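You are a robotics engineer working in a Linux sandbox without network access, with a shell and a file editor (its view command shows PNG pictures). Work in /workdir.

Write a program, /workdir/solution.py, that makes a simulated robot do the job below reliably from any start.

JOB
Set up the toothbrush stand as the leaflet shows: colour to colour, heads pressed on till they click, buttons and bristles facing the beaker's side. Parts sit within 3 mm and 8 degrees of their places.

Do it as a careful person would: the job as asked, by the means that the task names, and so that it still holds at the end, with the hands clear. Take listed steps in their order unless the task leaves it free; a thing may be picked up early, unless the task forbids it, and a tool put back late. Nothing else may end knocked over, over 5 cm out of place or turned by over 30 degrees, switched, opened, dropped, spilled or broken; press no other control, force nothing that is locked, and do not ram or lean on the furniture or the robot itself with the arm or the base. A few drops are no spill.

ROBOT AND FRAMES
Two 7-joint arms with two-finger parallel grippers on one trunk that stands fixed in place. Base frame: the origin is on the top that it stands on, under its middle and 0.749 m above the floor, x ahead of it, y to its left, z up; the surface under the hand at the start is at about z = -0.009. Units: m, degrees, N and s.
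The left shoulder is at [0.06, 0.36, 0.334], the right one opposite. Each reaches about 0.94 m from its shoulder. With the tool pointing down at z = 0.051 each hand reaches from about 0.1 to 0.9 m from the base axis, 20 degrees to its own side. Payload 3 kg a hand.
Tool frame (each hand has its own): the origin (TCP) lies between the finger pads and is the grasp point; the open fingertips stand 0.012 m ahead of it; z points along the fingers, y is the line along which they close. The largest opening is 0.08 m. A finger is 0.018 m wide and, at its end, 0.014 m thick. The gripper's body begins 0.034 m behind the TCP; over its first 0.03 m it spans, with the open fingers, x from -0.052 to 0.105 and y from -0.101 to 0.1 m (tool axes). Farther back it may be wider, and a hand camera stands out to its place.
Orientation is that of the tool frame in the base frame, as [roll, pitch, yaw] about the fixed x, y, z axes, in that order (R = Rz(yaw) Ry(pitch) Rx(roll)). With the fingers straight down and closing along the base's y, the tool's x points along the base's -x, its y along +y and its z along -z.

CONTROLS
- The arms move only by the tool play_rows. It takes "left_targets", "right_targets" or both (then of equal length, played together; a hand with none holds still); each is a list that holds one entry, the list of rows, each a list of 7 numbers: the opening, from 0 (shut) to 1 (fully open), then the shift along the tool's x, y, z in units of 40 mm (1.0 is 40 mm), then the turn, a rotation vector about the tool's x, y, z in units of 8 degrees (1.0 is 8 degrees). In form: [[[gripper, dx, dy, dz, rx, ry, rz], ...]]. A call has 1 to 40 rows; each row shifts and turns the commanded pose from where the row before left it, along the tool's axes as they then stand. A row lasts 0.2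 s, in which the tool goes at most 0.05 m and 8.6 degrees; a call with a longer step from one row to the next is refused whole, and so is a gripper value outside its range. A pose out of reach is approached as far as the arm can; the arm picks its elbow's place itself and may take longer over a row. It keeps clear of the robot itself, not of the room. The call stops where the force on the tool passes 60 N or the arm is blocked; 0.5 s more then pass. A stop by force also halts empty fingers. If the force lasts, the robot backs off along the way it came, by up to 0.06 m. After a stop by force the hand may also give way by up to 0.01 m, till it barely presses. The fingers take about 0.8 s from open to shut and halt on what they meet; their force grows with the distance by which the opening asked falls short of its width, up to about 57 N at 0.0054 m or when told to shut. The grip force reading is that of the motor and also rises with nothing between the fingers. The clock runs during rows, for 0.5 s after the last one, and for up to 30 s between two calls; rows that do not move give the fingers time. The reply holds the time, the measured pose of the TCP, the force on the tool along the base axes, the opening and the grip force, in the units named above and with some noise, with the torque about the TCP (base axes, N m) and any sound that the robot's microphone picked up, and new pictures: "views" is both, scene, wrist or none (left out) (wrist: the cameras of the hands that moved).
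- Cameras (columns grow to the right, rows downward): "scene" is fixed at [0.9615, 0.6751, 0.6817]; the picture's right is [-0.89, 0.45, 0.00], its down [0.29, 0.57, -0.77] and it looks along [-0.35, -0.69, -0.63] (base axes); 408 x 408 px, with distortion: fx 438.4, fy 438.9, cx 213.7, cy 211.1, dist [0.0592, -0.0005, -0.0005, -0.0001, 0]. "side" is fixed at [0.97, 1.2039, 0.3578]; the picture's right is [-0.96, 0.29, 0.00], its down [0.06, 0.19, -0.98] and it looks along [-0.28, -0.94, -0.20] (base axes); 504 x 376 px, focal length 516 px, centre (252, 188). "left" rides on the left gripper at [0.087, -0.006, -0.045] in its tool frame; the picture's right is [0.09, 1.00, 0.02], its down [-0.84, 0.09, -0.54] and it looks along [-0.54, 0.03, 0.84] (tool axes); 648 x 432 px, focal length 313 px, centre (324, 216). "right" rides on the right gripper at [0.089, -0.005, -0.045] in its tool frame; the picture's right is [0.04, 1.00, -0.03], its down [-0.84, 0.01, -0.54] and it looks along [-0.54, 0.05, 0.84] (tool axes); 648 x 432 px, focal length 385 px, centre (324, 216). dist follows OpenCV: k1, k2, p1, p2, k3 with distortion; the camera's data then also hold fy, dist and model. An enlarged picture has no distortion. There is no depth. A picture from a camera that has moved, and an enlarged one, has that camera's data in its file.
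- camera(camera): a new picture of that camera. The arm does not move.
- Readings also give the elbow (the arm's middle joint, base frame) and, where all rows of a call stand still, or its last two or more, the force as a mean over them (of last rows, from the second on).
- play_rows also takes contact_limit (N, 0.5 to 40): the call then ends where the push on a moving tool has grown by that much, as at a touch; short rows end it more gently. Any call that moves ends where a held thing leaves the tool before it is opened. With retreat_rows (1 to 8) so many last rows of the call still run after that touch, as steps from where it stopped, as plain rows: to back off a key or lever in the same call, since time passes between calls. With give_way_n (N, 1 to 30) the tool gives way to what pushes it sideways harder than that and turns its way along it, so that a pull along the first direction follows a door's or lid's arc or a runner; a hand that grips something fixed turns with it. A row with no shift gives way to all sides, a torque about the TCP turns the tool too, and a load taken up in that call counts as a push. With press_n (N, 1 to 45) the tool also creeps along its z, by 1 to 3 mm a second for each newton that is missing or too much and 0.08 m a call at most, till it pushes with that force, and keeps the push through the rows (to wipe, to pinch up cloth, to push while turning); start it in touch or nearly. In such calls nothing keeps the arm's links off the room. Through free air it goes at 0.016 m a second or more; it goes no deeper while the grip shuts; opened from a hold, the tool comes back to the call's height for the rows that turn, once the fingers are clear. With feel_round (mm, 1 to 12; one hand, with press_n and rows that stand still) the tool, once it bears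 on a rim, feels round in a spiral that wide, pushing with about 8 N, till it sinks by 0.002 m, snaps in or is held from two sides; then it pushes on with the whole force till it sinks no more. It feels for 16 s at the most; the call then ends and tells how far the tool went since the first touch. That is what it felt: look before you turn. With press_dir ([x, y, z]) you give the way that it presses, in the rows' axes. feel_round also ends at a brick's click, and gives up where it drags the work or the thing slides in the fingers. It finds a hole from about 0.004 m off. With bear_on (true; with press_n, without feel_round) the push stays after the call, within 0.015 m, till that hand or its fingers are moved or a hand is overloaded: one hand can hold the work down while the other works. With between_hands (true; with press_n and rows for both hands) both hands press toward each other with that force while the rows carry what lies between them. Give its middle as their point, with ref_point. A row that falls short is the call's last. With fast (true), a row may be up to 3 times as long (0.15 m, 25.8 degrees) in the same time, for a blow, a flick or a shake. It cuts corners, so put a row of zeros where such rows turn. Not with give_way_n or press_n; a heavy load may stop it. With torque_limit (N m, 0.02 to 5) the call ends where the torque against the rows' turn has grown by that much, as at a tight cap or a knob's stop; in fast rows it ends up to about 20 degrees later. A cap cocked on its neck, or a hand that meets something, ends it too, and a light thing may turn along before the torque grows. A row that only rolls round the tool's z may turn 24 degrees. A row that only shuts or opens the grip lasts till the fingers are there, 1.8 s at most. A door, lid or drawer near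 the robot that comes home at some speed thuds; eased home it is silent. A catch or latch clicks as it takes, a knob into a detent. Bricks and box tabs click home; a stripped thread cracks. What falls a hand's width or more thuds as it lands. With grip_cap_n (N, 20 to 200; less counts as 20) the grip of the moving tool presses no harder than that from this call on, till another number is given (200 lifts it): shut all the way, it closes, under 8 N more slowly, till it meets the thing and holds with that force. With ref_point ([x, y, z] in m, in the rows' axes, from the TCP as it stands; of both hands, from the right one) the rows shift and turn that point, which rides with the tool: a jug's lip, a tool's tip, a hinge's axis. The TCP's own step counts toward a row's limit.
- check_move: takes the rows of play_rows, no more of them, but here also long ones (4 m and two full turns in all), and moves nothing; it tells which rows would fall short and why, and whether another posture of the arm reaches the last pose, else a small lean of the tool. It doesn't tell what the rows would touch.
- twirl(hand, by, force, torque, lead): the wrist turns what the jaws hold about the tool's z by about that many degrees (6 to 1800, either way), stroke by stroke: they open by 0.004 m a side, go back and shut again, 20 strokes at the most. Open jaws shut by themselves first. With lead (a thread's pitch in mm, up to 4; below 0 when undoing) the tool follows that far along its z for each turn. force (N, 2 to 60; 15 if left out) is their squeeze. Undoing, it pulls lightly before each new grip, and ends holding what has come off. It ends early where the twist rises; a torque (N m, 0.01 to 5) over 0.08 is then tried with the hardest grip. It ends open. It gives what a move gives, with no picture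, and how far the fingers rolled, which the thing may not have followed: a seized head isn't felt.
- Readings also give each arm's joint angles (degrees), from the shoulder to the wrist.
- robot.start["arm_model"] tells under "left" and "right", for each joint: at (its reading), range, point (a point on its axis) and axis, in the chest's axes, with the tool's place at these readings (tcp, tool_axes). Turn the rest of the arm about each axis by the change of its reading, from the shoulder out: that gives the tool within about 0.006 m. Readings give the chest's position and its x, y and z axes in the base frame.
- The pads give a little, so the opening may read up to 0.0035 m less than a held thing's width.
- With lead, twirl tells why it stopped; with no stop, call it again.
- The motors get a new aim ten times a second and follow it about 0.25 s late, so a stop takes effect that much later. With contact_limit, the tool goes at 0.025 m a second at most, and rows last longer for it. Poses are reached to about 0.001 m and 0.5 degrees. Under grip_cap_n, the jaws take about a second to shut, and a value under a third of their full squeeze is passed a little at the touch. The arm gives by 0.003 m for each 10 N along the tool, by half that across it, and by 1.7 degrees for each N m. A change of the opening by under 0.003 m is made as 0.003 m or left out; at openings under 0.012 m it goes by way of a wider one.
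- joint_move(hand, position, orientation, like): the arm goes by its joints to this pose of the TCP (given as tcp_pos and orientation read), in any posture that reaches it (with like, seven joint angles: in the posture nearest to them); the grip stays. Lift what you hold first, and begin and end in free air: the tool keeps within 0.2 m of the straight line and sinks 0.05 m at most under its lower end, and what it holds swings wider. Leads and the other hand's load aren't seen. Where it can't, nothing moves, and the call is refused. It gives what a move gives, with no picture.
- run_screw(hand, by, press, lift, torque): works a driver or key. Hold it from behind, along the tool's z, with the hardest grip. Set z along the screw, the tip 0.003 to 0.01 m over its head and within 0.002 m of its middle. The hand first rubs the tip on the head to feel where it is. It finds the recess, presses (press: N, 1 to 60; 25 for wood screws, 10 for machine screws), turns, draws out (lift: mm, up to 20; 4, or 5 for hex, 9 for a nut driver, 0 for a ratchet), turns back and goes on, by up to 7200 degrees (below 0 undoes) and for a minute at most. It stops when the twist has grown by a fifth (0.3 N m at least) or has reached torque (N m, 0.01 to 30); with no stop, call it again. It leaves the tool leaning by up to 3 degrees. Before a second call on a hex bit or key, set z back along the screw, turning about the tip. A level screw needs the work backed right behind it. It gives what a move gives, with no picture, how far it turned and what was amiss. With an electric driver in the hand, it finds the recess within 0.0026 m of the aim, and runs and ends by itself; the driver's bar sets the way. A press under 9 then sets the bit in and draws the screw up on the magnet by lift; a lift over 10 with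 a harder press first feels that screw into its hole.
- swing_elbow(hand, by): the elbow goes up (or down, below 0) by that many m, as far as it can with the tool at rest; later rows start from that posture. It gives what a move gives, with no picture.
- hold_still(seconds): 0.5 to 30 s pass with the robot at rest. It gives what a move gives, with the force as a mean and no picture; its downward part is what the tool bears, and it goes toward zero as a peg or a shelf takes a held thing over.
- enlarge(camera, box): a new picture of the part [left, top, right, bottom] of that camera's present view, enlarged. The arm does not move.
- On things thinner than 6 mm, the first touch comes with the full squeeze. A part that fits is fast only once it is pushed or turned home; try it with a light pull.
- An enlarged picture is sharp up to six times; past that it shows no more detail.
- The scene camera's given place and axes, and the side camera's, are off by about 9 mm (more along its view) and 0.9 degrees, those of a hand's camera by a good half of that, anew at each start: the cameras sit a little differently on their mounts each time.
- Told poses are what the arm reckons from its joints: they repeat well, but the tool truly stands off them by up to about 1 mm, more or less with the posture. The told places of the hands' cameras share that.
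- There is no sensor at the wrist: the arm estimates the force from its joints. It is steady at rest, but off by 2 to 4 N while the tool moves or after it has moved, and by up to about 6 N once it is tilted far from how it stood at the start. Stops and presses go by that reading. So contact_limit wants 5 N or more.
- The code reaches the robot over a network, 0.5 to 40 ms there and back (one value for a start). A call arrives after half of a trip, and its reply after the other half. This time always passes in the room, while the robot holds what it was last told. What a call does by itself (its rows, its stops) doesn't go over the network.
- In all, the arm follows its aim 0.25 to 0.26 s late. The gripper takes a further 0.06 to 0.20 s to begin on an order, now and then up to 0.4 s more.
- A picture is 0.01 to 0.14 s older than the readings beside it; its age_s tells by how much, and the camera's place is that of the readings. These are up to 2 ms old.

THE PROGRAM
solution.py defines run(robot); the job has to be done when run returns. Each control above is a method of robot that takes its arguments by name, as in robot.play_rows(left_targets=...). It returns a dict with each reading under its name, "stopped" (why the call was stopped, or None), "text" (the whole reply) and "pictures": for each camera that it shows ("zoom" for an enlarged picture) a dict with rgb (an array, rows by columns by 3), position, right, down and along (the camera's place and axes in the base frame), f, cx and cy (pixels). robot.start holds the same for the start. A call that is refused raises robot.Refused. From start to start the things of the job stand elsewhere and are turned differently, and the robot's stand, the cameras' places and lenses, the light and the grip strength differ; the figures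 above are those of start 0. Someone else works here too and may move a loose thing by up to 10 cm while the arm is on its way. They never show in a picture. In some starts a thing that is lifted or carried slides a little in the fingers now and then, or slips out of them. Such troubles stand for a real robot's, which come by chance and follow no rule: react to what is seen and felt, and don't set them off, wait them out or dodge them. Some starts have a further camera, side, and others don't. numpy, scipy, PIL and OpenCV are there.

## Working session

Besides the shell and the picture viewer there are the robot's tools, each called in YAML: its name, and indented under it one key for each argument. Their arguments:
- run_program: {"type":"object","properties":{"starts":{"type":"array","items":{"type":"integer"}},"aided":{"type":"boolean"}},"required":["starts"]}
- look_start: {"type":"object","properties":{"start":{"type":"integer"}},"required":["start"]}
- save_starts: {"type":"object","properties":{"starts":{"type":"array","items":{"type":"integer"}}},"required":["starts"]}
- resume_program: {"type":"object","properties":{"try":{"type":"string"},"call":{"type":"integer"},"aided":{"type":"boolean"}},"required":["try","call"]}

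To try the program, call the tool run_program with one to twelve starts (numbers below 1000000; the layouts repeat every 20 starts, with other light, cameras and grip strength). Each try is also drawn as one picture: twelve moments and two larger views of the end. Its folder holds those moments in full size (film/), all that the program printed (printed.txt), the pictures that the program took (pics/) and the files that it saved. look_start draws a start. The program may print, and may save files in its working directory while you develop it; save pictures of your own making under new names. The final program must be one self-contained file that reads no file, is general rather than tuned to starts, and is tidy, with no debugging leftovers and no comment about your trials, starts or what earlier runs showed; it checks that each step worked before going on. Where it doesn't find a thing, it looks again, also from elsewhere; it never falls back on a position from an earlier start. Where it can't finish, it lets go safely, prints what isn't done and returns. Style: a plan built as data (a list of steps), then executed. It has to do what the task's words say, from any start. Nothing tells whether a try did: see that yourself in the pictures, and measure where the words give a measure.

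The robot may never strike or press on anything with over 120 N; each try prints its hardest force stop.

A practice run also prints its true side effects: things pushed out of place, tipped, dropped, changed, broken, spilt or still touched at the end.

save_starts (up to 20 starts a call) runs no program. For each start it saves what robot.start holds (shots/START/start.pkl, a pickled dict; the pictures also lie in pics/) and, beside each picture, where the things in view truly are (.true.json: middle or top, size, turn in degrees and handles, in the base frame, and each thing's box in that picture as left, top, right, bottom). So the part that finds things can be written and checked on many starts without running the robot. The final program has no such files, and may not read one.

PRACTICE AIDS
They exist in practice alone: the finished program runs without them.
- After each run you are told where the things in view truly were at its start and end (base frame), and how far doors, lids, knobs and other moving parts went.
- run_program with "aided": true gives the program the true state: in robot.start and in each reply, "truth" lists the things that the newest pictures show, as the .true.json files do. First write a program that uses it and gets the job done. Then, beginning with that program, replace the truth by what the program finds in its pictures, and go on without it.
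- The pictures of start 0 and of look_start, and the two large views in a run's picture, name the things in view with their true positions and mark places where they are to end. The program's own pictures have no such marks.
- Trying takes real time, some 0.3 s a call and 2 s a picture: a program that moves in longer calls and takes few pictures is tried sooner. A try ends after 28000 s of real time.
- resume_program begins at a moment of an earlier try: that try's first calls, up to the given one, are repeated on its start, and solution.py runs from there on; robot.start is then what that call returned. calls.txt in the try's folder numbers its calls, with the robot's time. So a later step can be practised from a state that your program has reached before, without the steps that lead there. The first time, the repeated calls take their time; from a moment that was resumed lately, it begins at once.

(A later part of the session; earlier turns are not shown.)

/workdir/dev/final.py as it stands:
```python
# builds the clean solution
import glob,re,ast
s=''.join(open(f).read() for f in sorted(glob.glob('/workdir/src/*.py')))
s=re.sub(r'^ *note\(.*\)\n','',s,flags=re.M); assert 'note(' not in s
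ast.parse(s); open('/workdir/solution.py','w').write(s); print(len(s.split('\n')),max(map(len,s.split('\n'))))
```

resume_program:
  try: "064_start335"
  call: 464
  aided: true

```text
start 335: the program ran to its end; ended at 866 s after 112 calls; force stops 0; side effects: none; picture: runs/065_start335/film.png
truly, at the start (base frame, m): toothbrush stand middle [0.444, -0.058, 0.014], turned 92.0 degrees; toothbrush handle middle [0.381, -0.295, 0.08], turned -41.0 degrees; marker ring middle [0.544, 0.357, 0.004], turned 45.0 degrees; toothbrush handle middle [0.458, -0.283, 0.08], turned 33.0 degrees; marker ring middle [0.536, 0.143, 0.008], turned -143.0 degrees; toothbrush handle middle [0.419, -0.407, 0.08], turned 118.0 degrees; marker ring middle [0.669, 0.218, 0.009], turned 113.0 degrees; toothbrush handle middle [0.472, -0.407, 0.08], turned 165.0 degrees; marker ring middle [0.632, 0.23, 0.008], turned -48.0 degrees; rinsing beaker middle [0.552, -0.363, 0.043], turned 154.0 degrees; travel toothpaste middle [0.441, 0.287, 0.068], turned 93.0 degrees; brush head middle [0.478, 0.173, 0.04], turned 40.0 degrees; brush head middle [0.503, 0.199, 0.04], turned 89.0 degrees; brush head middle [0.551, 0.231, 0.04], turned 12.0 degrees; brush head middle [0.54, 0.268, 0.04], turned 43.0 degrees; brush head tray middle [0.525, 0.219, 0.007], turned 69.0 degrees
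truly, at the end (base frame, m): toothbrush stand middle [0.403, -0.088, 0.014], turned 92.0 degrees; toothbrush handle middle [0.365, -0.18, 0.085], turned 92.0 degrees; marker ring middle [0.365, -0.181, 0.136], turned -21.0 degrees; toothbrush handle middle [0.362, -0.12, 0.085], turned 93.0 degrees; marker ring middle [0.362, -0.121, 0.136], turned -156.0 degrees; toothbrush handle middle [0.361, -0.058, 0.085], turned 93.0 degrees; marker ring middle [0.361, -0.059, 0.136], turned 111.0 degrees; toothbrush handle middle [0.358, 0.001, 0.085], turned 92.0 degrees; marker ring middle [0.358, 0.001, 0.136], turned -92.0 degrees; rinsing beaker middle [0.552, -0.363, 0.043], turned 154.0 degrees; travel toothpaste middle [0.44, 0.43, 0.065], turned 120.0 degrees; brush head middle [0.622, -0.051, 0.036], turned 30.0 degrees; brush head middle [0.533, 0.041, 0.036], turned 89.0 degrees; brush head middle [0.56, 0.49, 0.036], turned 30.0 degrees; brush head middle [0.591, 0.369, 0.036], turned 60.0 degrees
[]
Counter()
```

```bash
cd /workdir && grep -v unwind runs/065_start335/log.txt | cut -c1-150 | head -100
```

```text
[1 p1] TEXT taken
[2 p2] STEP fit ring purple 0 640.4 640.4
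[2 p2] sits ring (purple) [ 318.5  264.7 -128.3] 0.0 0.0 0.0
[3 p2] setting aside ring (purple)
[10 p3] TEXT 3.89 times; it has an f, cx and cy of its own
[10 p3] look ring (purple) 0.96 1.36 [-1.2 -0.4  1. ] [ 0.7 -0.3  0. ]
[11 p3] pick ring (purple) left 1.0 [668.2 217.2  18.5] lean 0 turn 72 open 28.6
[14 p3] stopped stopped in row 5 (left hand): the force on the tool changed by as much as was asked; the commanded pose now lies on the row's line, as
[15 p3] gripped 20.5 of 21.6 0.0 
[16 p3]    f [667.9 217.2  16.4] [ 1.3 -1.2 10. ] [0.46, 0.96, -0.1] 0.0207
[17 p3]    f [667.5 217.9  17. ] [ 1.2 -1.5 10.4] [0.59, 1.22, 0.07] 0.0209
[18 p3]    f [667.7 217.8  17.7] [1.5 1.3 9.7] [0.64, 1.24, 0.03] 0.0211
[19 p3]    f [667.6 217.6  18.4] [ 1.2 -1.  12. ] [0.46, 1.32, 0.05] 0.0212
[19 p3] levered [667.6 217.6  18.4] [ 1.2 -1.  12. ] [0.46, 1.32, 0.05] 0.0212
[20 p3]    f [667.6 217.6  18.5] [ 3.4 -1.4  5.7] [0.4, 1.2, 0.03] 0.0212
[21 p3]    f [679.4 213.   28.5] [1.1 0.  0. ] [0.29, 0.62, -0.11] 0.0212
[22 p4]       TRUTH in hand [ 0.1 -0.4  1.4] yaw -0 tilt 5
[22 p4]       TRUTH moved brush head tray [0.525, 0.219, 0.007] 69.0 -> [0.538, 0.215, 0.012] 69.0 2
[22 p4]   around [0. 0. 0. 0. 0.]
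[23 p4]    f [679.2 212.9  19.6] [2.8 0.4 3.5] [0.38, 0.99, -0.1] 0.0212
[24 p4]    f [666.7 217.9  19. ] [-0.2 -0.7  7.7] [0.38, 0.77, 0.02] 0.0212
[27 p4] resync [-0.4  2.6  2.3] [ 0.   0.1 -0.3] [  9.9  35.2   3.5 109.4  -3.6  35.5 -95.2]
[31 p5]       TRUTH moved brush head tray [0.538, 0.215, 0.012] 69.0 -> [0.523, 0.22, 0.007] 69.0 0
[42 p8] tray 0.97 [522.2 221.1   9.2]
[42 p8] tray 0.17 [805.   56.    9.2]
[42 p8] follow stand 0.86 [-0.3  0.8  0. ] [-0. -0.  0.]
[42 p8]   ring (purple) 1.27 0.97 [665.5 219.2   6.4] 1.0
[43 p9]      closer 0.86 [666.4 219.1   6.1] 1.0
[43 p9] STEP fit ring purple 0.5 726.3 640.4
[43 p9] sits ring (purple) [ 315.7  266.1 -125.8] 0.0 0.0 0.0
[44 p9] setting aside ring (purple)
[49 p10] look ring (purple) 0.97 1.36 [-0.7 -0.6  0.6] [ 1.5 -0.4  0. ]
[50 p10] pick ring (purple) left 1.0 [665.8 218.3  20.7] lean 0 turn 71 open 28.6
[54 p10] gripped 20.7 of 21.6 0.0 
[55 p10]    f [665.7 218.4  16.2] [-0.5 -1.5  8.9] [0.32, 0.72, 0.02] 0.0207
[56 p10]    f [666.1 218.6  17.8] [-1.  -0.7  9.8] [0.26, 0.16, 0.0] 0.0209
[57 p10]    f [666.6 218.6  18.8] [-1.  -1.6 11.2] [0.29, 0.33, 0.0] 0.0207
[58 p10]    f [666.7 218.4  19.6] [-1.8 -0.7 14.3] [0.25, 0.33, -0.08] 0.0207
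[58 p10] levered [666.7 218.4  19.6] [-1.8 -0.7 14.3] [0.25, 0.33, -0.08] 0.0207
[59 p10]    f [666.5 218.5  20.4] [ 0.5 -1.2  8.3] [0.18, 0.15, -0.07] 0.0207
[60 p10]    f [677.8 212.9  27.9] [-0.9  1.1 -0.9] [0.04, -0.07, -0.05] 0.0207
[61 p11]       TRUTH moved brush head tray [0.523, 0.22, 0.007] 69.0 -> [0.527, 0.219, 0.007] 69.0 0
[61 p11]   around [100.   0. 100.   0.   0.]
[62 p11]    f [678.5 213.   26.1] [ 0.4  0.6 -1.3] [0.03, 0.0, -0.02] 0.0207
[63 p11]    f [678.7 212.9  26. ] [-0.1  0.4 -0.6] [0.01, 0.0, -0.03] 0.0207
[64 p11] resync [-0.6  2.8  1.3] [ 0.2  0.1 -0.1] [  9.6  36.2   3.5 117.4   0.2  12.  -99.1]
[68 p12]       TRUTH in hand [ 0.5 -0.1 -1.6] yaw -0 tilt 4
[68 p12] in hand 0.95 [ 1.3  0.1 -2.2] [-0.9 -4.5  0.1] w 20.7
[70 p12]    f [ 559.2 -171.4   12.6] [ 0.5 -2.3  1.9] [0.22, -0.09, -0.14] 0.0207
[71 p12]    f [ 558.7 -171.2   12.5] [ 0.7 -1.2  1.8] [0.17, 0.1, 0.0] 0.0207
[91 p16] tray 1.00 [ 485.3 -331.3    9.2]
[91 p16] tray 0.11 [ 799.8 -130.6    9.2]
[91 p16] follow stand 0.91 [-0.   0.4 -0. ] [-0.  0.  0.]
[91 p16]   ring (purple) 1.31 0.95 [ 558.1 -171.6   -0. ] 1.0
[92 p17]      closer 0.85 [ 558.1 -171.7   -0.9] 1.0
[92 p17] STEP fit ring purple 1.0 810.1 832.6
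[92 p17] sits ring (purple) [ 193.2 -120.5 -132.1] 0.0 0.0 0.0
[96 p18] look ring (purple) 1.00 1.36 [-0.5  0.2 -0.1] [-1.  -0.3 -0. ]
[97 p18] pick ring (purple) right 0.5 [ 557.6 -171.5   13.7] lean 0 turn -63 open 28.3
[100 p18] gripped 19.4 of 21.3 0.0 
[104 p19] in hand 0.91 [0.  0.1 0.1] [ 0.1  0.2 -0. ] w 19.3
[104 p19]   handle 0.81 [0.4 0.4 0.8]
[106 p19]   lowered [-0.   0.3 -0.7] [0.4 0.7 0.2] 30.4
[109 p20] look ring (purple) 0.95 0.89 [ 0.1 -0.1 -0. ] [-0.1 -0.3 -0. ]
[109 p20] sits ring (purple) [ 0.   0.2 -0.7] 0.0 0.0 0.3
```

```bash
cd /workdir && python3 dev/final.py && wc solution.py && sed -n 1,420p solution.py
```

```text
2150 143
  2149  13552 113096 solution.py
"""Sets up the toothbrush stand: handles, marker rings, brush heads, beaker and toothpaste."""
import copy
import itertools
from collections import Counter, namedtuple
from contextlib import suppress

import cv2
import numpy as np
from scipy.optimize import least_squares
from scipy.spatial import cKDTree
from scipy.spatial.transform import Rotation

MM = 0.001
UP = np.array([0.0, 0.0, 1.0])


class Setback(Exception):
    """A step did not go as planned."""


# ---------------------------------------------------------------- geometry

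def unit(v):
    v = np.asarray(v, float)
    return v / np.maximum(np.linalg.norm(v, axis=-1, keepdims=True), 1e-12)


def dot(a, b):
    return (a * b).sum(-1, keepdims=True)


def across(v, axis):
    """The part of a vector that is square to an axis."""
    return v - axis * dot(v, axis)


def wrap(angle, period=360.0):
    return (angle + period / 2) % period - period / 2


def heading(v):
    return np.degrees(np.arctan2(v[1], v[0]))


def angle_between(a, b):
    return np.degrees(np.arccos(np.clip(unit(a) @ unit(b), -1, 1)))


def frame(origin=(0, 0, 0), axes=np.eye(3)):
    pose = np.eye(4)
    pose[:3, :3], pose[:3, 3] = axes, origin
    return pose


def shift(x=0.0, y=0.0, z=0.0):
    return frame((x, y, z))


def turn(x=0.0, y=0.0, z=0.0):
    """The turn by a rotation vector in degrees."""
    return frame(axes=cv2.Rodrigues(np.radians([x, y, z], dtype=float))[0])


def turn_of(pose):
    return Rotation.from_matrix(pose[:3, :3]).as_rotvec(degrees=True)


def turns_between(poses, other):
    """By how many degrees each of some poses is turned against another."""
    return np.degrees(np.arccos(np.clip(((poses[..., :3, :3] * other[:3, :3]).sum((-2, -1)) - 1) / 2, -1, 1)))


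def upright(pose):
    return shift(*pose[:3, 3]) @ turn(z=heading(pose[:3, 0]))


def nudge(six):
    return shift(*six[:3]) @ turn(*six[3:6])


def carry(pose, points):
    return np.asarray(points) @ pose[:3, :3].T + pose[:3, 3]


def sized(factor):
    return np.diag([factor, factor, factor, 1.0])


def distance(a, b):
    return np.linalg.norm(np.subtract(a, b), axis=-1)


def ramp(x, low, high):
    return np.clip((x - low) / (high - low), 0, 1)


inverse = np.linalg.inv


# ---------------------------------------------------------------- shapes
# All shapes are in mm at their nominal size: z runs up from the foot, x is the way a part faces.

COLOURS = ("teal", "orange", "purple", "yellow")


class Loft:
    """A solid of oval sections (z, half depth, half width, drawn as an edge?), listed round its skin."""

    def __init__(self, sections, place=np.eye(4), bore=None):
        self.z, self.a, self.b, self.sharp = np.array(sections, float).T
        self.place, self.bore = place, bore
        self.outer = slice(0, int(np.argmax(self.z)) + 1)

    def point(self, i, t, angle):
        z, a, b = (v[i] + t * (v[i + 1] - v[i]) for v in (self.z, self.a, self.b))
        return np.stack(np.broadcast_arrays(a * np.cos(angle), b * np.sin(angle), z), -1)

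    def facing(self, i, t, angle, eye):
        """The cosine between the skin's normal and the way to the eye."""
        here = self.point(i, t, angle)
        normal = np.cross(self.point(i, t, angle + 1e-4) - here, self.point(i, t + 1e-4, angle) - here)
        return (unit(normal * 1e8) * unit(eye - here)).sum(-1)

    def holds(self, points):
        x, y, z = np.moveaxis(carry(inverse(self.place), points), -1, 0)
        a, b = (np.interp(z, self.z[self.outer], v[self.outer], 1e-6, 1e-6) + 1e-6 for v in (self.a, self.b))
        inside = (x / a) ** 2 + (y / b) ** 2 < 0.94
        if self.bore:
            inside &= (z < self.bore[0]) | (np.hypot(x, y) > a - self.bore[1])
        return inside

    def edges(self, eye, pitch):
        """Points and directions of the outline and the sharp rims as seen from the eye."""
        eye = carry(inverse(self.place), eye)
        points, ahead = [], []
        sweep = np.linspace(0, 2 * np.pi, 145)
        last = len(self.z) - 1
        for i in range(last):
            count = int(abs(self.z[i + 1] - self.z[i]) / pitch + 0.5)
            if count == 0 or self.z[i + 1] < self.z[i]:
                continue
            t = (np.arange(count) + 0.5) / count
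            face = self.facing(i, t[:, None], sweep, eye)
            row, col = np.nonzero(face[:, 1:] * face[:, :-1] < 0)
            angle = sweep[col] + sweep[1] * face[row, col] / (face[row, col] - face[row, col + 1])
            points.append(self.point(i, t[row], angle))
            ahead.append(self.point(i, t[row] + 0.01, angle))
        for i in np.flatnonzero(self.sharp):
            angle = np.linspace(0, 2 * np.pi, max(16, int(np.pi * (self.a[i] + self.b[i]) / pitch)), False)
            sides = [(j, t) for j, t in ((i - 1, 1.0), (i, 0.0)) if 0 <= j < last]
            angle = angle[np.max([self.facing(j, t, angle, eye) for j, t in sides], 0) > 0]
            points.append(self.point(*sides[0], angle))
            ahead.append(self.point(*sides[0], angle + 0.01))
        points, ahead = (carry(self.place, np.concatenate(v)) for v in (points, ahead))
        return points, unit(ahead - points)

    def skin(self, pitch):
        found = []
        for i in range(len(self.z) - 1):
            length = np.hypot(self.z[i + 1] - self.z[i], self.b[i + 1] - self.b[i])
            for t in np.linspace(0, 1, int(length / pitch) + 1, False):
                radius = self.b[i] + t * (self.b[i + 1] - self.b[i])
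                count = 4 * int(1.6 * radius / pitch + 1.5)
                found.append(self.point(i, t, np.linspace(0, 2 * np.pi, count, False)))
        return carry(self.place, np.concatenate(found))


class Shape:
    """Solids, and lines printed on them (each a pair: points in order, their normals)."""

    def __init__(self, lofts, lines=(), pitch=2.0):
        self.lofts, self.lines, self.pitch = lofts, lines, pitch
        if lofts:
            self.skin = np.concatenate([loft.skin(4.0) for loft in lofts])
            self.height = self.skin[:, 2].max()

    def edges(self, eye):
        found = [loft.edges(eye, self.pitch) for loft in self.lofts]
        for points, normals in self.lines:
            seen = (unit(eye - points) * normals).sum(-1) > 0.12
            found.append((points[seen], unit(np.gradient(points, axis=0))[seen]))
        points, ways = (np.concatenate(v) for v in zip(*found))
        if self.lofts:
            steps = np.geomspace(0.7, self.height * 1.1 + 15, 36)
            rays = points[:, None] + unit(eye - points)[:, None] * steps[:, None]
            hidden = np.any([loft.holds(rays).any(1) for loft in self.lofts], 0)
            points, ways = points[~hidden], ways[~hidden]
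        return points, ways


def oval(x, y, a, b):
    angle = np.linspace(0, 2 * np.pi, int(1.2 * (a + b)), False)
    return np.stack([x + a * np.cos(angle), y + b * np.sin(angle), 0 * angle], -1), UP


def straight(start, end):
    return np.linspace(start, end, int(np.linalg.norm(np.subtract(end, start)) / 5)), UP


def sides(half_x, half_y, corner):
    """The four sides of a rectangle, short of its corners."""
    x, y = half_x - corner, half_y - corner
    return ([straight((s * half_x, -y, 0), (s * half_x, y, 0)) for s in (-1, 1)]
            + [straight((-x, s * half_y, 0), (x, s * half_y, 0)) for s in (-1, 1)])


def border(half_x, half_y, z=0.0, count=6, extent=0.85):
    """Points along the sides of a rectangle."""
    along = np.linspace(-extent, extent, count)
    return np.array([(s * half_x, t * half_y, z) for s in (-1, 1) for t in along]
                    + [(t * half_x, s * half_y, z) for s in (-1, 1) for t in along])


def circle(radius, z, count=8):
    angle = np.linspace(0, 2 * np.pi, count, False)
    return np.stack([radius * np.cos(angle), radius * np.sin(angle), 0 * angle + z], -1)


def grid(xs, ys, zs):
    return np.array(list(itertools.product(xs, ys, zs)), float)


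# The stand's frame lies in the middle of its top face, with x toward the beaker's side.
STAND_HALF = (68.0, 120.0)
STAND_HEIGHT = 28.0
STAND_TINT = (1.05, 1.0, 0.88)
SOCKETS = [(-40.0, y) for y in (-87.0, -29.0, 29.0, 87.0)]
SOCKET_PLAY = 31.0
WELLS = {"beaker": (30.0, -58.0, 27.6), "tube": (30.0, 58.0, 16.6)}
DEPTHS = {"handle": 19.8, "beaker": 11.3, "tube": 16.0}
STATIONS = {"ring": 118.0, "head": 127.3}
SHAFT_TOP, NECK_TOP = 147.0, 56.4
STAND = Shape([], [oval(x, y, 19.3, 21.3) for x, y in SOCKETS]
              + [oval(x, y, r, r) for x, y, r in WELLS.values()] + sides(*STAND_HALF, 16))

# A tray's frame lies in the middle of its rim, the leaflet's in the middle of its lower edge.
TRAY_HALF = (125.0, 100.0)
TRAY_RIM, TRAY_FLOOR = 9.5 * MM, 3.7 * MM
TRAY = Shape([], sides(*TRAY_HALF, 20))
TRAY_LEDGES = np.concatenate([border(125 - d, 100 - d, z, 80, 0.97) for d, z in ((0, 0), (2.2, 2), (4.3, 0), (5, -3))]
                             + [circle(3, z, 4) + (-5, y, 0) for y in (-66, -22, 22, 66) for z in (-2, 2, 6)])
LEAFLET = Shape([], [straight((0, -205, 0), (0, 205, 0))] + [straight((0, y, 0), (-260, y, 0)) for y in (-210, 210)])
LEAFLET_SLOPE = 65.0
# The clothes airer's side and front, from the table's front right corner.
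AIRER = MM * np.r_[grid(range(-800, -380, 25), [-30], range(0, 560, 25)), grid([-400], range(-280, -30, 25), range(0, 560, 25))]


def printed(loft, z, angle):
    z, angle = np.broadcast_arrays(np.asarray(z, float), np.radians(angle))
    a, b = (np.interp(z, loft.z, v) for v in (loft.a, loft.b))
    return (np.stack([a * np.cos(angle), b * np.sin(angle), z], -1),
            unit(np.stack([b * np.cos(angle), a * np.sin(angle), 0 * z], -1)))


def handle_shape():
    body = Loft([(0, 0, 0, 0), (0, 11.6, 13.2, 1), (6, 12.1, 13.8, 0), (62, 12.1, 13.8, 0), (85, 12, 13.6, 0),
                 (105, 10.8, 12.3, 0), (118, 9.3, 10.8, 1), (118, 5.5, 5.5, 1), (126, 5.5, 5.5, 1),
                 (127, 4.3, 4.3, 0), (127, 2.35, 2.35, 1), (146, 2.35, 2.35, 1), (147, 1.5, 1.5, 1), (147, 0, 0, 0)])
    panel = [printed(body, np.linspace(26.3, 98.2, 48), side) for side in (-34.8, 34.8)]
    panel += [printed(body, z, np.linspace(-34.8, 34.8, 10)) for z in (26.3, 98.2)]
    return Shape([body], panel, 1.5)


SHAPES = {
    "handle": handle_shape(),
    "ring": Shape([Loft([(0, 5.9, 5.9, 0), (0, 10, 10, 1), (0.5, 10.3, 10.3, 0), (8.5, 10.3, 10.3, 0),
                         (9, 10, 10, 1), (9, 6.7, 6.7, 1), (8, 5.9, 5.9, 1), (0, 5.9, 5.9, 0)], bore=(0, 4.3))],
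                  pitch=1.0),
    "head": Shape([Loft([(0, 0, 0, 0), (0, 7.5, 7.5, 1), (22.4, 7.1, 7.1, 0), (40, 3.9, 3.9, 0), (58, 3.3, 3.3, 0)]),
                   Loft([(-3.5, 0, 0, 0), (-3.5, 5, 5, 1), (-1.3, 6.8, 6.8, 1), (3.2, 6.8, 6.8, 1),
                         (3.2, 6.2, 6.2, 0), (10.6, 6.2, 6.2, 1), (10.6, 0, 0, 0)], shift(z=63.2) @ turn(y=90))],
                  pitch=1.0),
    "beaker": Shape([Loft([(0, 0, 0, 0), (0, 25.8, 25.8, 1), (75, 28.1, 28.1, 1), (75, 25.4, 25.4, 1),
                           (4, 23.3, 23.3, 0), (4, 0, 0, 0)], bore=(4, 2.6))]),
    "tube": Shape([Loft([(0, 0, 0, 0), (0, 14.7, 14.7, 1), (21.1, 14.7, 14.7, 1), (50, 12.7, 16.8, 0),
                         (80, 8.1, 19, 0), (117, 1.3, 21.8, 0), (124, 1.3, 22, 1), (124, 0, 0, 0)])]),
}

# What each part looks like: a paint ("own" is its colour), its weight, and points that show it from most sides.
LOOKS = {
    "handle": [("own", 1.0, grid([0], [0], [8, 18, 104, 112])), ("own", 0.4, grid([0], [-10, 10], [40, 60, 80])),
               ("own", -0.3, grid([0], [-24, 24], [30, 90])), ("own", -0.3, grid([0], [0], [-20, 142])),
               ("white", 0.2, [(0, 0, 124)])],
    "ring": [("own", 1.3, circle(8.2, 6)), ("own", -1.0, circle(18, 6)), ("hole", 0.2, [(0, 0, 8)])],
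    "head": [("bristle", 0.9, grid([7], [-3, 3], [62, 66])), ("bristle", -0.4, [(-2, 0, 64), (0, 0, 40)]),
             ("white", 0.5, grid([0], [0], [8, 18, 28, 40, 66])), ("white", -0.4, circle(17, 22, 4))],
    "beaker": [("ridge", 1.3, circle(26.8, 75, 16)), ("ridge", -0.5, circle(19, 75)), ("ridge", -0.5, circle(35, 75))],
    "tube": [("red", 0.8, grid([-8, 8], [-8, 8], [10])), ("white", 0.2, grid([0], [0], [60, 85, 110])),
             ("white", 0.4, grid([0], [-18, 18], [112, 121])), ("white", -0.4, grid([0], [-30, 30], [70, 118]))],
}
LYING_LOOKS = {
    **LOOKS,
    "head": [("slim", 0.7, grid([0], [0], [12, 28, 44, 64])), ("slim", 0.4, grid([0], [-4.5, 4.5], [4, 16])),
             ("slim", -0.5, grid([0], [-8, 8], [44, 52])), ("slim", -0.5, [(0, -14, 12), (0, 14, 12), (0, 0, -7), (0, 0, 78)])],
    "beaker": [("mint", 1.0, grid([0], [-20, 0, 20], [3, 37, 66])), ("mint", -0.6, grid([-10], [-42, 42], [10, 37, 65])),
               ("mint", -0.4, grid([0], [-15, 15], [-20, 95]))],
}
# How high a part's axis is when the part lies on its side.
LYING = {"handle": 12.1, "ring": 10.3, "head": 7.4, "beaker": 27.0, "tube": 14.7}


def hand_boxes(opening):
    """The low and high corners of boxes round the hand, in the tool's frame. The first six are its fingers."""
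    h = opening / 2 / MM
    finger = np.array([[(-9.2, h, -5), (9.2, h + 14.5, 12.5)], [(-10, h + 7, -13), (10, h + 20, -5)],
                       [(-10.5, h + 10, -37), (10.5, h + 26.5, -13)]])
    body = [[(-20, -101, -45), (20, 101, -35)], [(-30, -104, -150), (30, 104, -45)], [(-53, -18, -80), (-26, 18, -38)],
            [(75, -22, -78), (112, 22, -38)], [(25, -14, -102), (85, 14, -62)], [(-50, -50, -280), (50, 50, -100)]]
    return MM * np.concatenate([finger, np.sort(finger * (1, -1, 1), 1), body])


def corners_of(box):
    return grid(*np.transpose(box))


# ---------------------------------------------------------------- pictures

# A paint's hue, how far the hue may stray, and its least saturation.
PAINTS = {"teal": (175, 18, 0.38), "warm": (47, 34, 0.22), "purple": (280, 35, 0.13), "red": (3, 17, 0.35)}
HUES = {"teal": 175, "orange": 33, "purple": 275, "yellow": 55}


def sample(image, pixels):
    """The image's values at the given (column, row) places; zero outside it."""
    flat = pixels.reshape(-1, pixels.shape[-2], 2).astype(np.float32)
    return cv2.remap(image, flat, None, cv2.INTER_LINEAR).reshape(pixels.shape[:-1] + image.shape[2:])


class View:
    """A picture with the pose of its camera."""

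    def __init__(self, picture, correction=np.eye(4), fingers=(), balance=np.ones(3)):
        self.rgb = picture["rgb"]
        axes = Rotation.from_matrix(np.transpose([picture[k] for k in ("right", "down", "along")]))
        self.told = frame(picture["position"], axes.as_matrix())
        self.pose = self.told @ correction
        self.f = picture["f"]
        self.centre = np.array([picture["cx"], picture["cy"]]) - 0.5
        self.size = np.array(self.rgb.shape[1::-1])
        self.fingers, self.balance = fingers, balance
        self._slopes, self._paints = None, {}
        self.hide(np.zeros((0, 3)))

    def hide(self, points, walls=()):
        """Notes at each pixel from what depth on the fingers, the points and the walls cover the view."""
        def fill(solids):
            for corners in solids:
                seen = carry(inverse(self.pose), corners)
                cv2.fillConvexPoly(self.cover, cv2.convexHull(self.pixels(seen).astype(np.int32)), seen[:, 2].mean())

        self.cover = np.full(self.rgb.shape[:2], 9, np.float32)
        fill(walls)
        seen = carry(inverse(self.pose), points)
        seen = seen[(seen[:, 2] > 0.02) & self.shows(self.pixels(seen), -40)]
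        seen = seen[np.argsort(-seen[:, 2])]
        for pixel, depth in zip(np.round(self.pixels(seen)).astype(int).tolist(), seen[:, 2].tolist()):
            cv2.circle(self.cover, pixel, round(self.f * 3 * MM / depth), depth, -1)
        fill(self.fingers)

    def sees(self, seen):
        """Which of some points, given in the camera's frame, are in the picture and not covered."""
        pixels = self.pixels(seen)
        column, row = np.clip(np.round(pixels), 0, self.size - 1).astype(int).T
        return self.shows(pixels) & (seen[:, 2] > 0.02) & (seen[:, 2] < self.cover[row, column] + 4 * MM)

    def paint(self, name):
        """How much each pixel, up to 1, looks like the named paint."""
        if name not in self._paints:
            self._paints[name] = self._paint(name).astype(np.float32)
        return self._paints[name]

    def _paint(self, name):
        rgb = cv2.GaussianBlur(self.rgb.astype(np.float32), (0, 0), 0.7)
        if name == "pale":
            usual, light = np.percentile(rgb[::4, ::4, 0], (50, 99))
            return np.clip((rgb[..., 0] - usual) / (light - usual + 1), -0.2, 1) - 0.3
        hue, strength, value = cv2.split(cv2.cvtColor((rgb + 4) * np.float32(self.balance / 255), cv2.COLOR_RGB2HSV))
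        if name == "strength":
            return strength
        if name == "table":
            blue = strength * ramp(np.abs(hue - 203), 45, 35)
            usual = max(np.percentile(blue[::4, ::4], 88), 0.12)
            return ramp(blue, 0.3 * usual, 0.65 * usual)
        if name == "white":
            level = value * (1 - strength)
            dark, light = np.percentile(level[::3, ::3], (35, 99.7))
            return ramp(level, dark, 0.5 * (dark + light)) * ramp(strength, 0.3, 0.18)
        if name == "mint":
            level = value * (1 - strength)
            return ramp(level / np.percentile(level[::3, ::3], 99.7), 0.4, 0.85) * ramp(strength * ramp(np.abs(hue - 175), 50, 30), 0.01, 0.04)
        if name == "slim":
            return ramp(cv2.morphologyEx(np.log(value * (1 - strength) + 0.1), cv2.MORPH_TOPHAT, self.patch(0.02)), 0.05, 0.3)
        if name == "ridge":
            rise = cv2.morphologyEx(np.log(value + 0.1), cv2.MORPH_TOPHAT, self.patch(0.01))
            return cv2.dilate(ramp(rise, 0.05, 0.2) * ramp(np.abs(hue - 180), 70, 45), np.ones((3, 3)))
        if name == "hole":
            return ramp(cv2.morphologyEx(np.log(value + 0.1), cv2.MORPH_BLACKHAT, self.patch(0.017)), 0.05, 0.3)
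        if name == "bristle":
            blue = strength * ramp(np.abs(hue - 204), 35, 20)
            return ramp(cv2.morphologyEx(blue, cv2.MORPH_TOPHAT, self.patch(0.025)), 0.08, 0.26)
        middle, width, weakest = PAINTS[name]
        off = np.abs(wrap(hue - middle))
        like = ramp(off, width + 5, width - 5) * ramp(strength, weakest - 0.08, weakest + 0.08) * ramp(value, 0.05, 0.12)
        glare = ramp(np.median(self.rgb, -1), 225, 245)
        return np.maximum(like, glare * cv2.morphologyEx(like, cv2.MORPH_CLOSE, np.ones((int(self.f / 35) | 1,) * 2)))

    def patch(self, width):
        """A square of pixels that is about so wide on the table."""
        return np.ones((int(self.f * width / max(self.pose[2, 3], 0.1)) | 1,) * 2)

    def painted(self, name):
        """This view with one paint in place of its colours."""
        view = copy.copy(self)
        view.rgb, view._slopes = np.dstack([120 * self.paint(name) + 60] * 3), None
        return view

    def pixels(self, points):
        """Pixels of points in the camera's frame."""
        return self.centre + self.f * points[..., :2] / np.maximum(points[..., 2:], 0.005)
```

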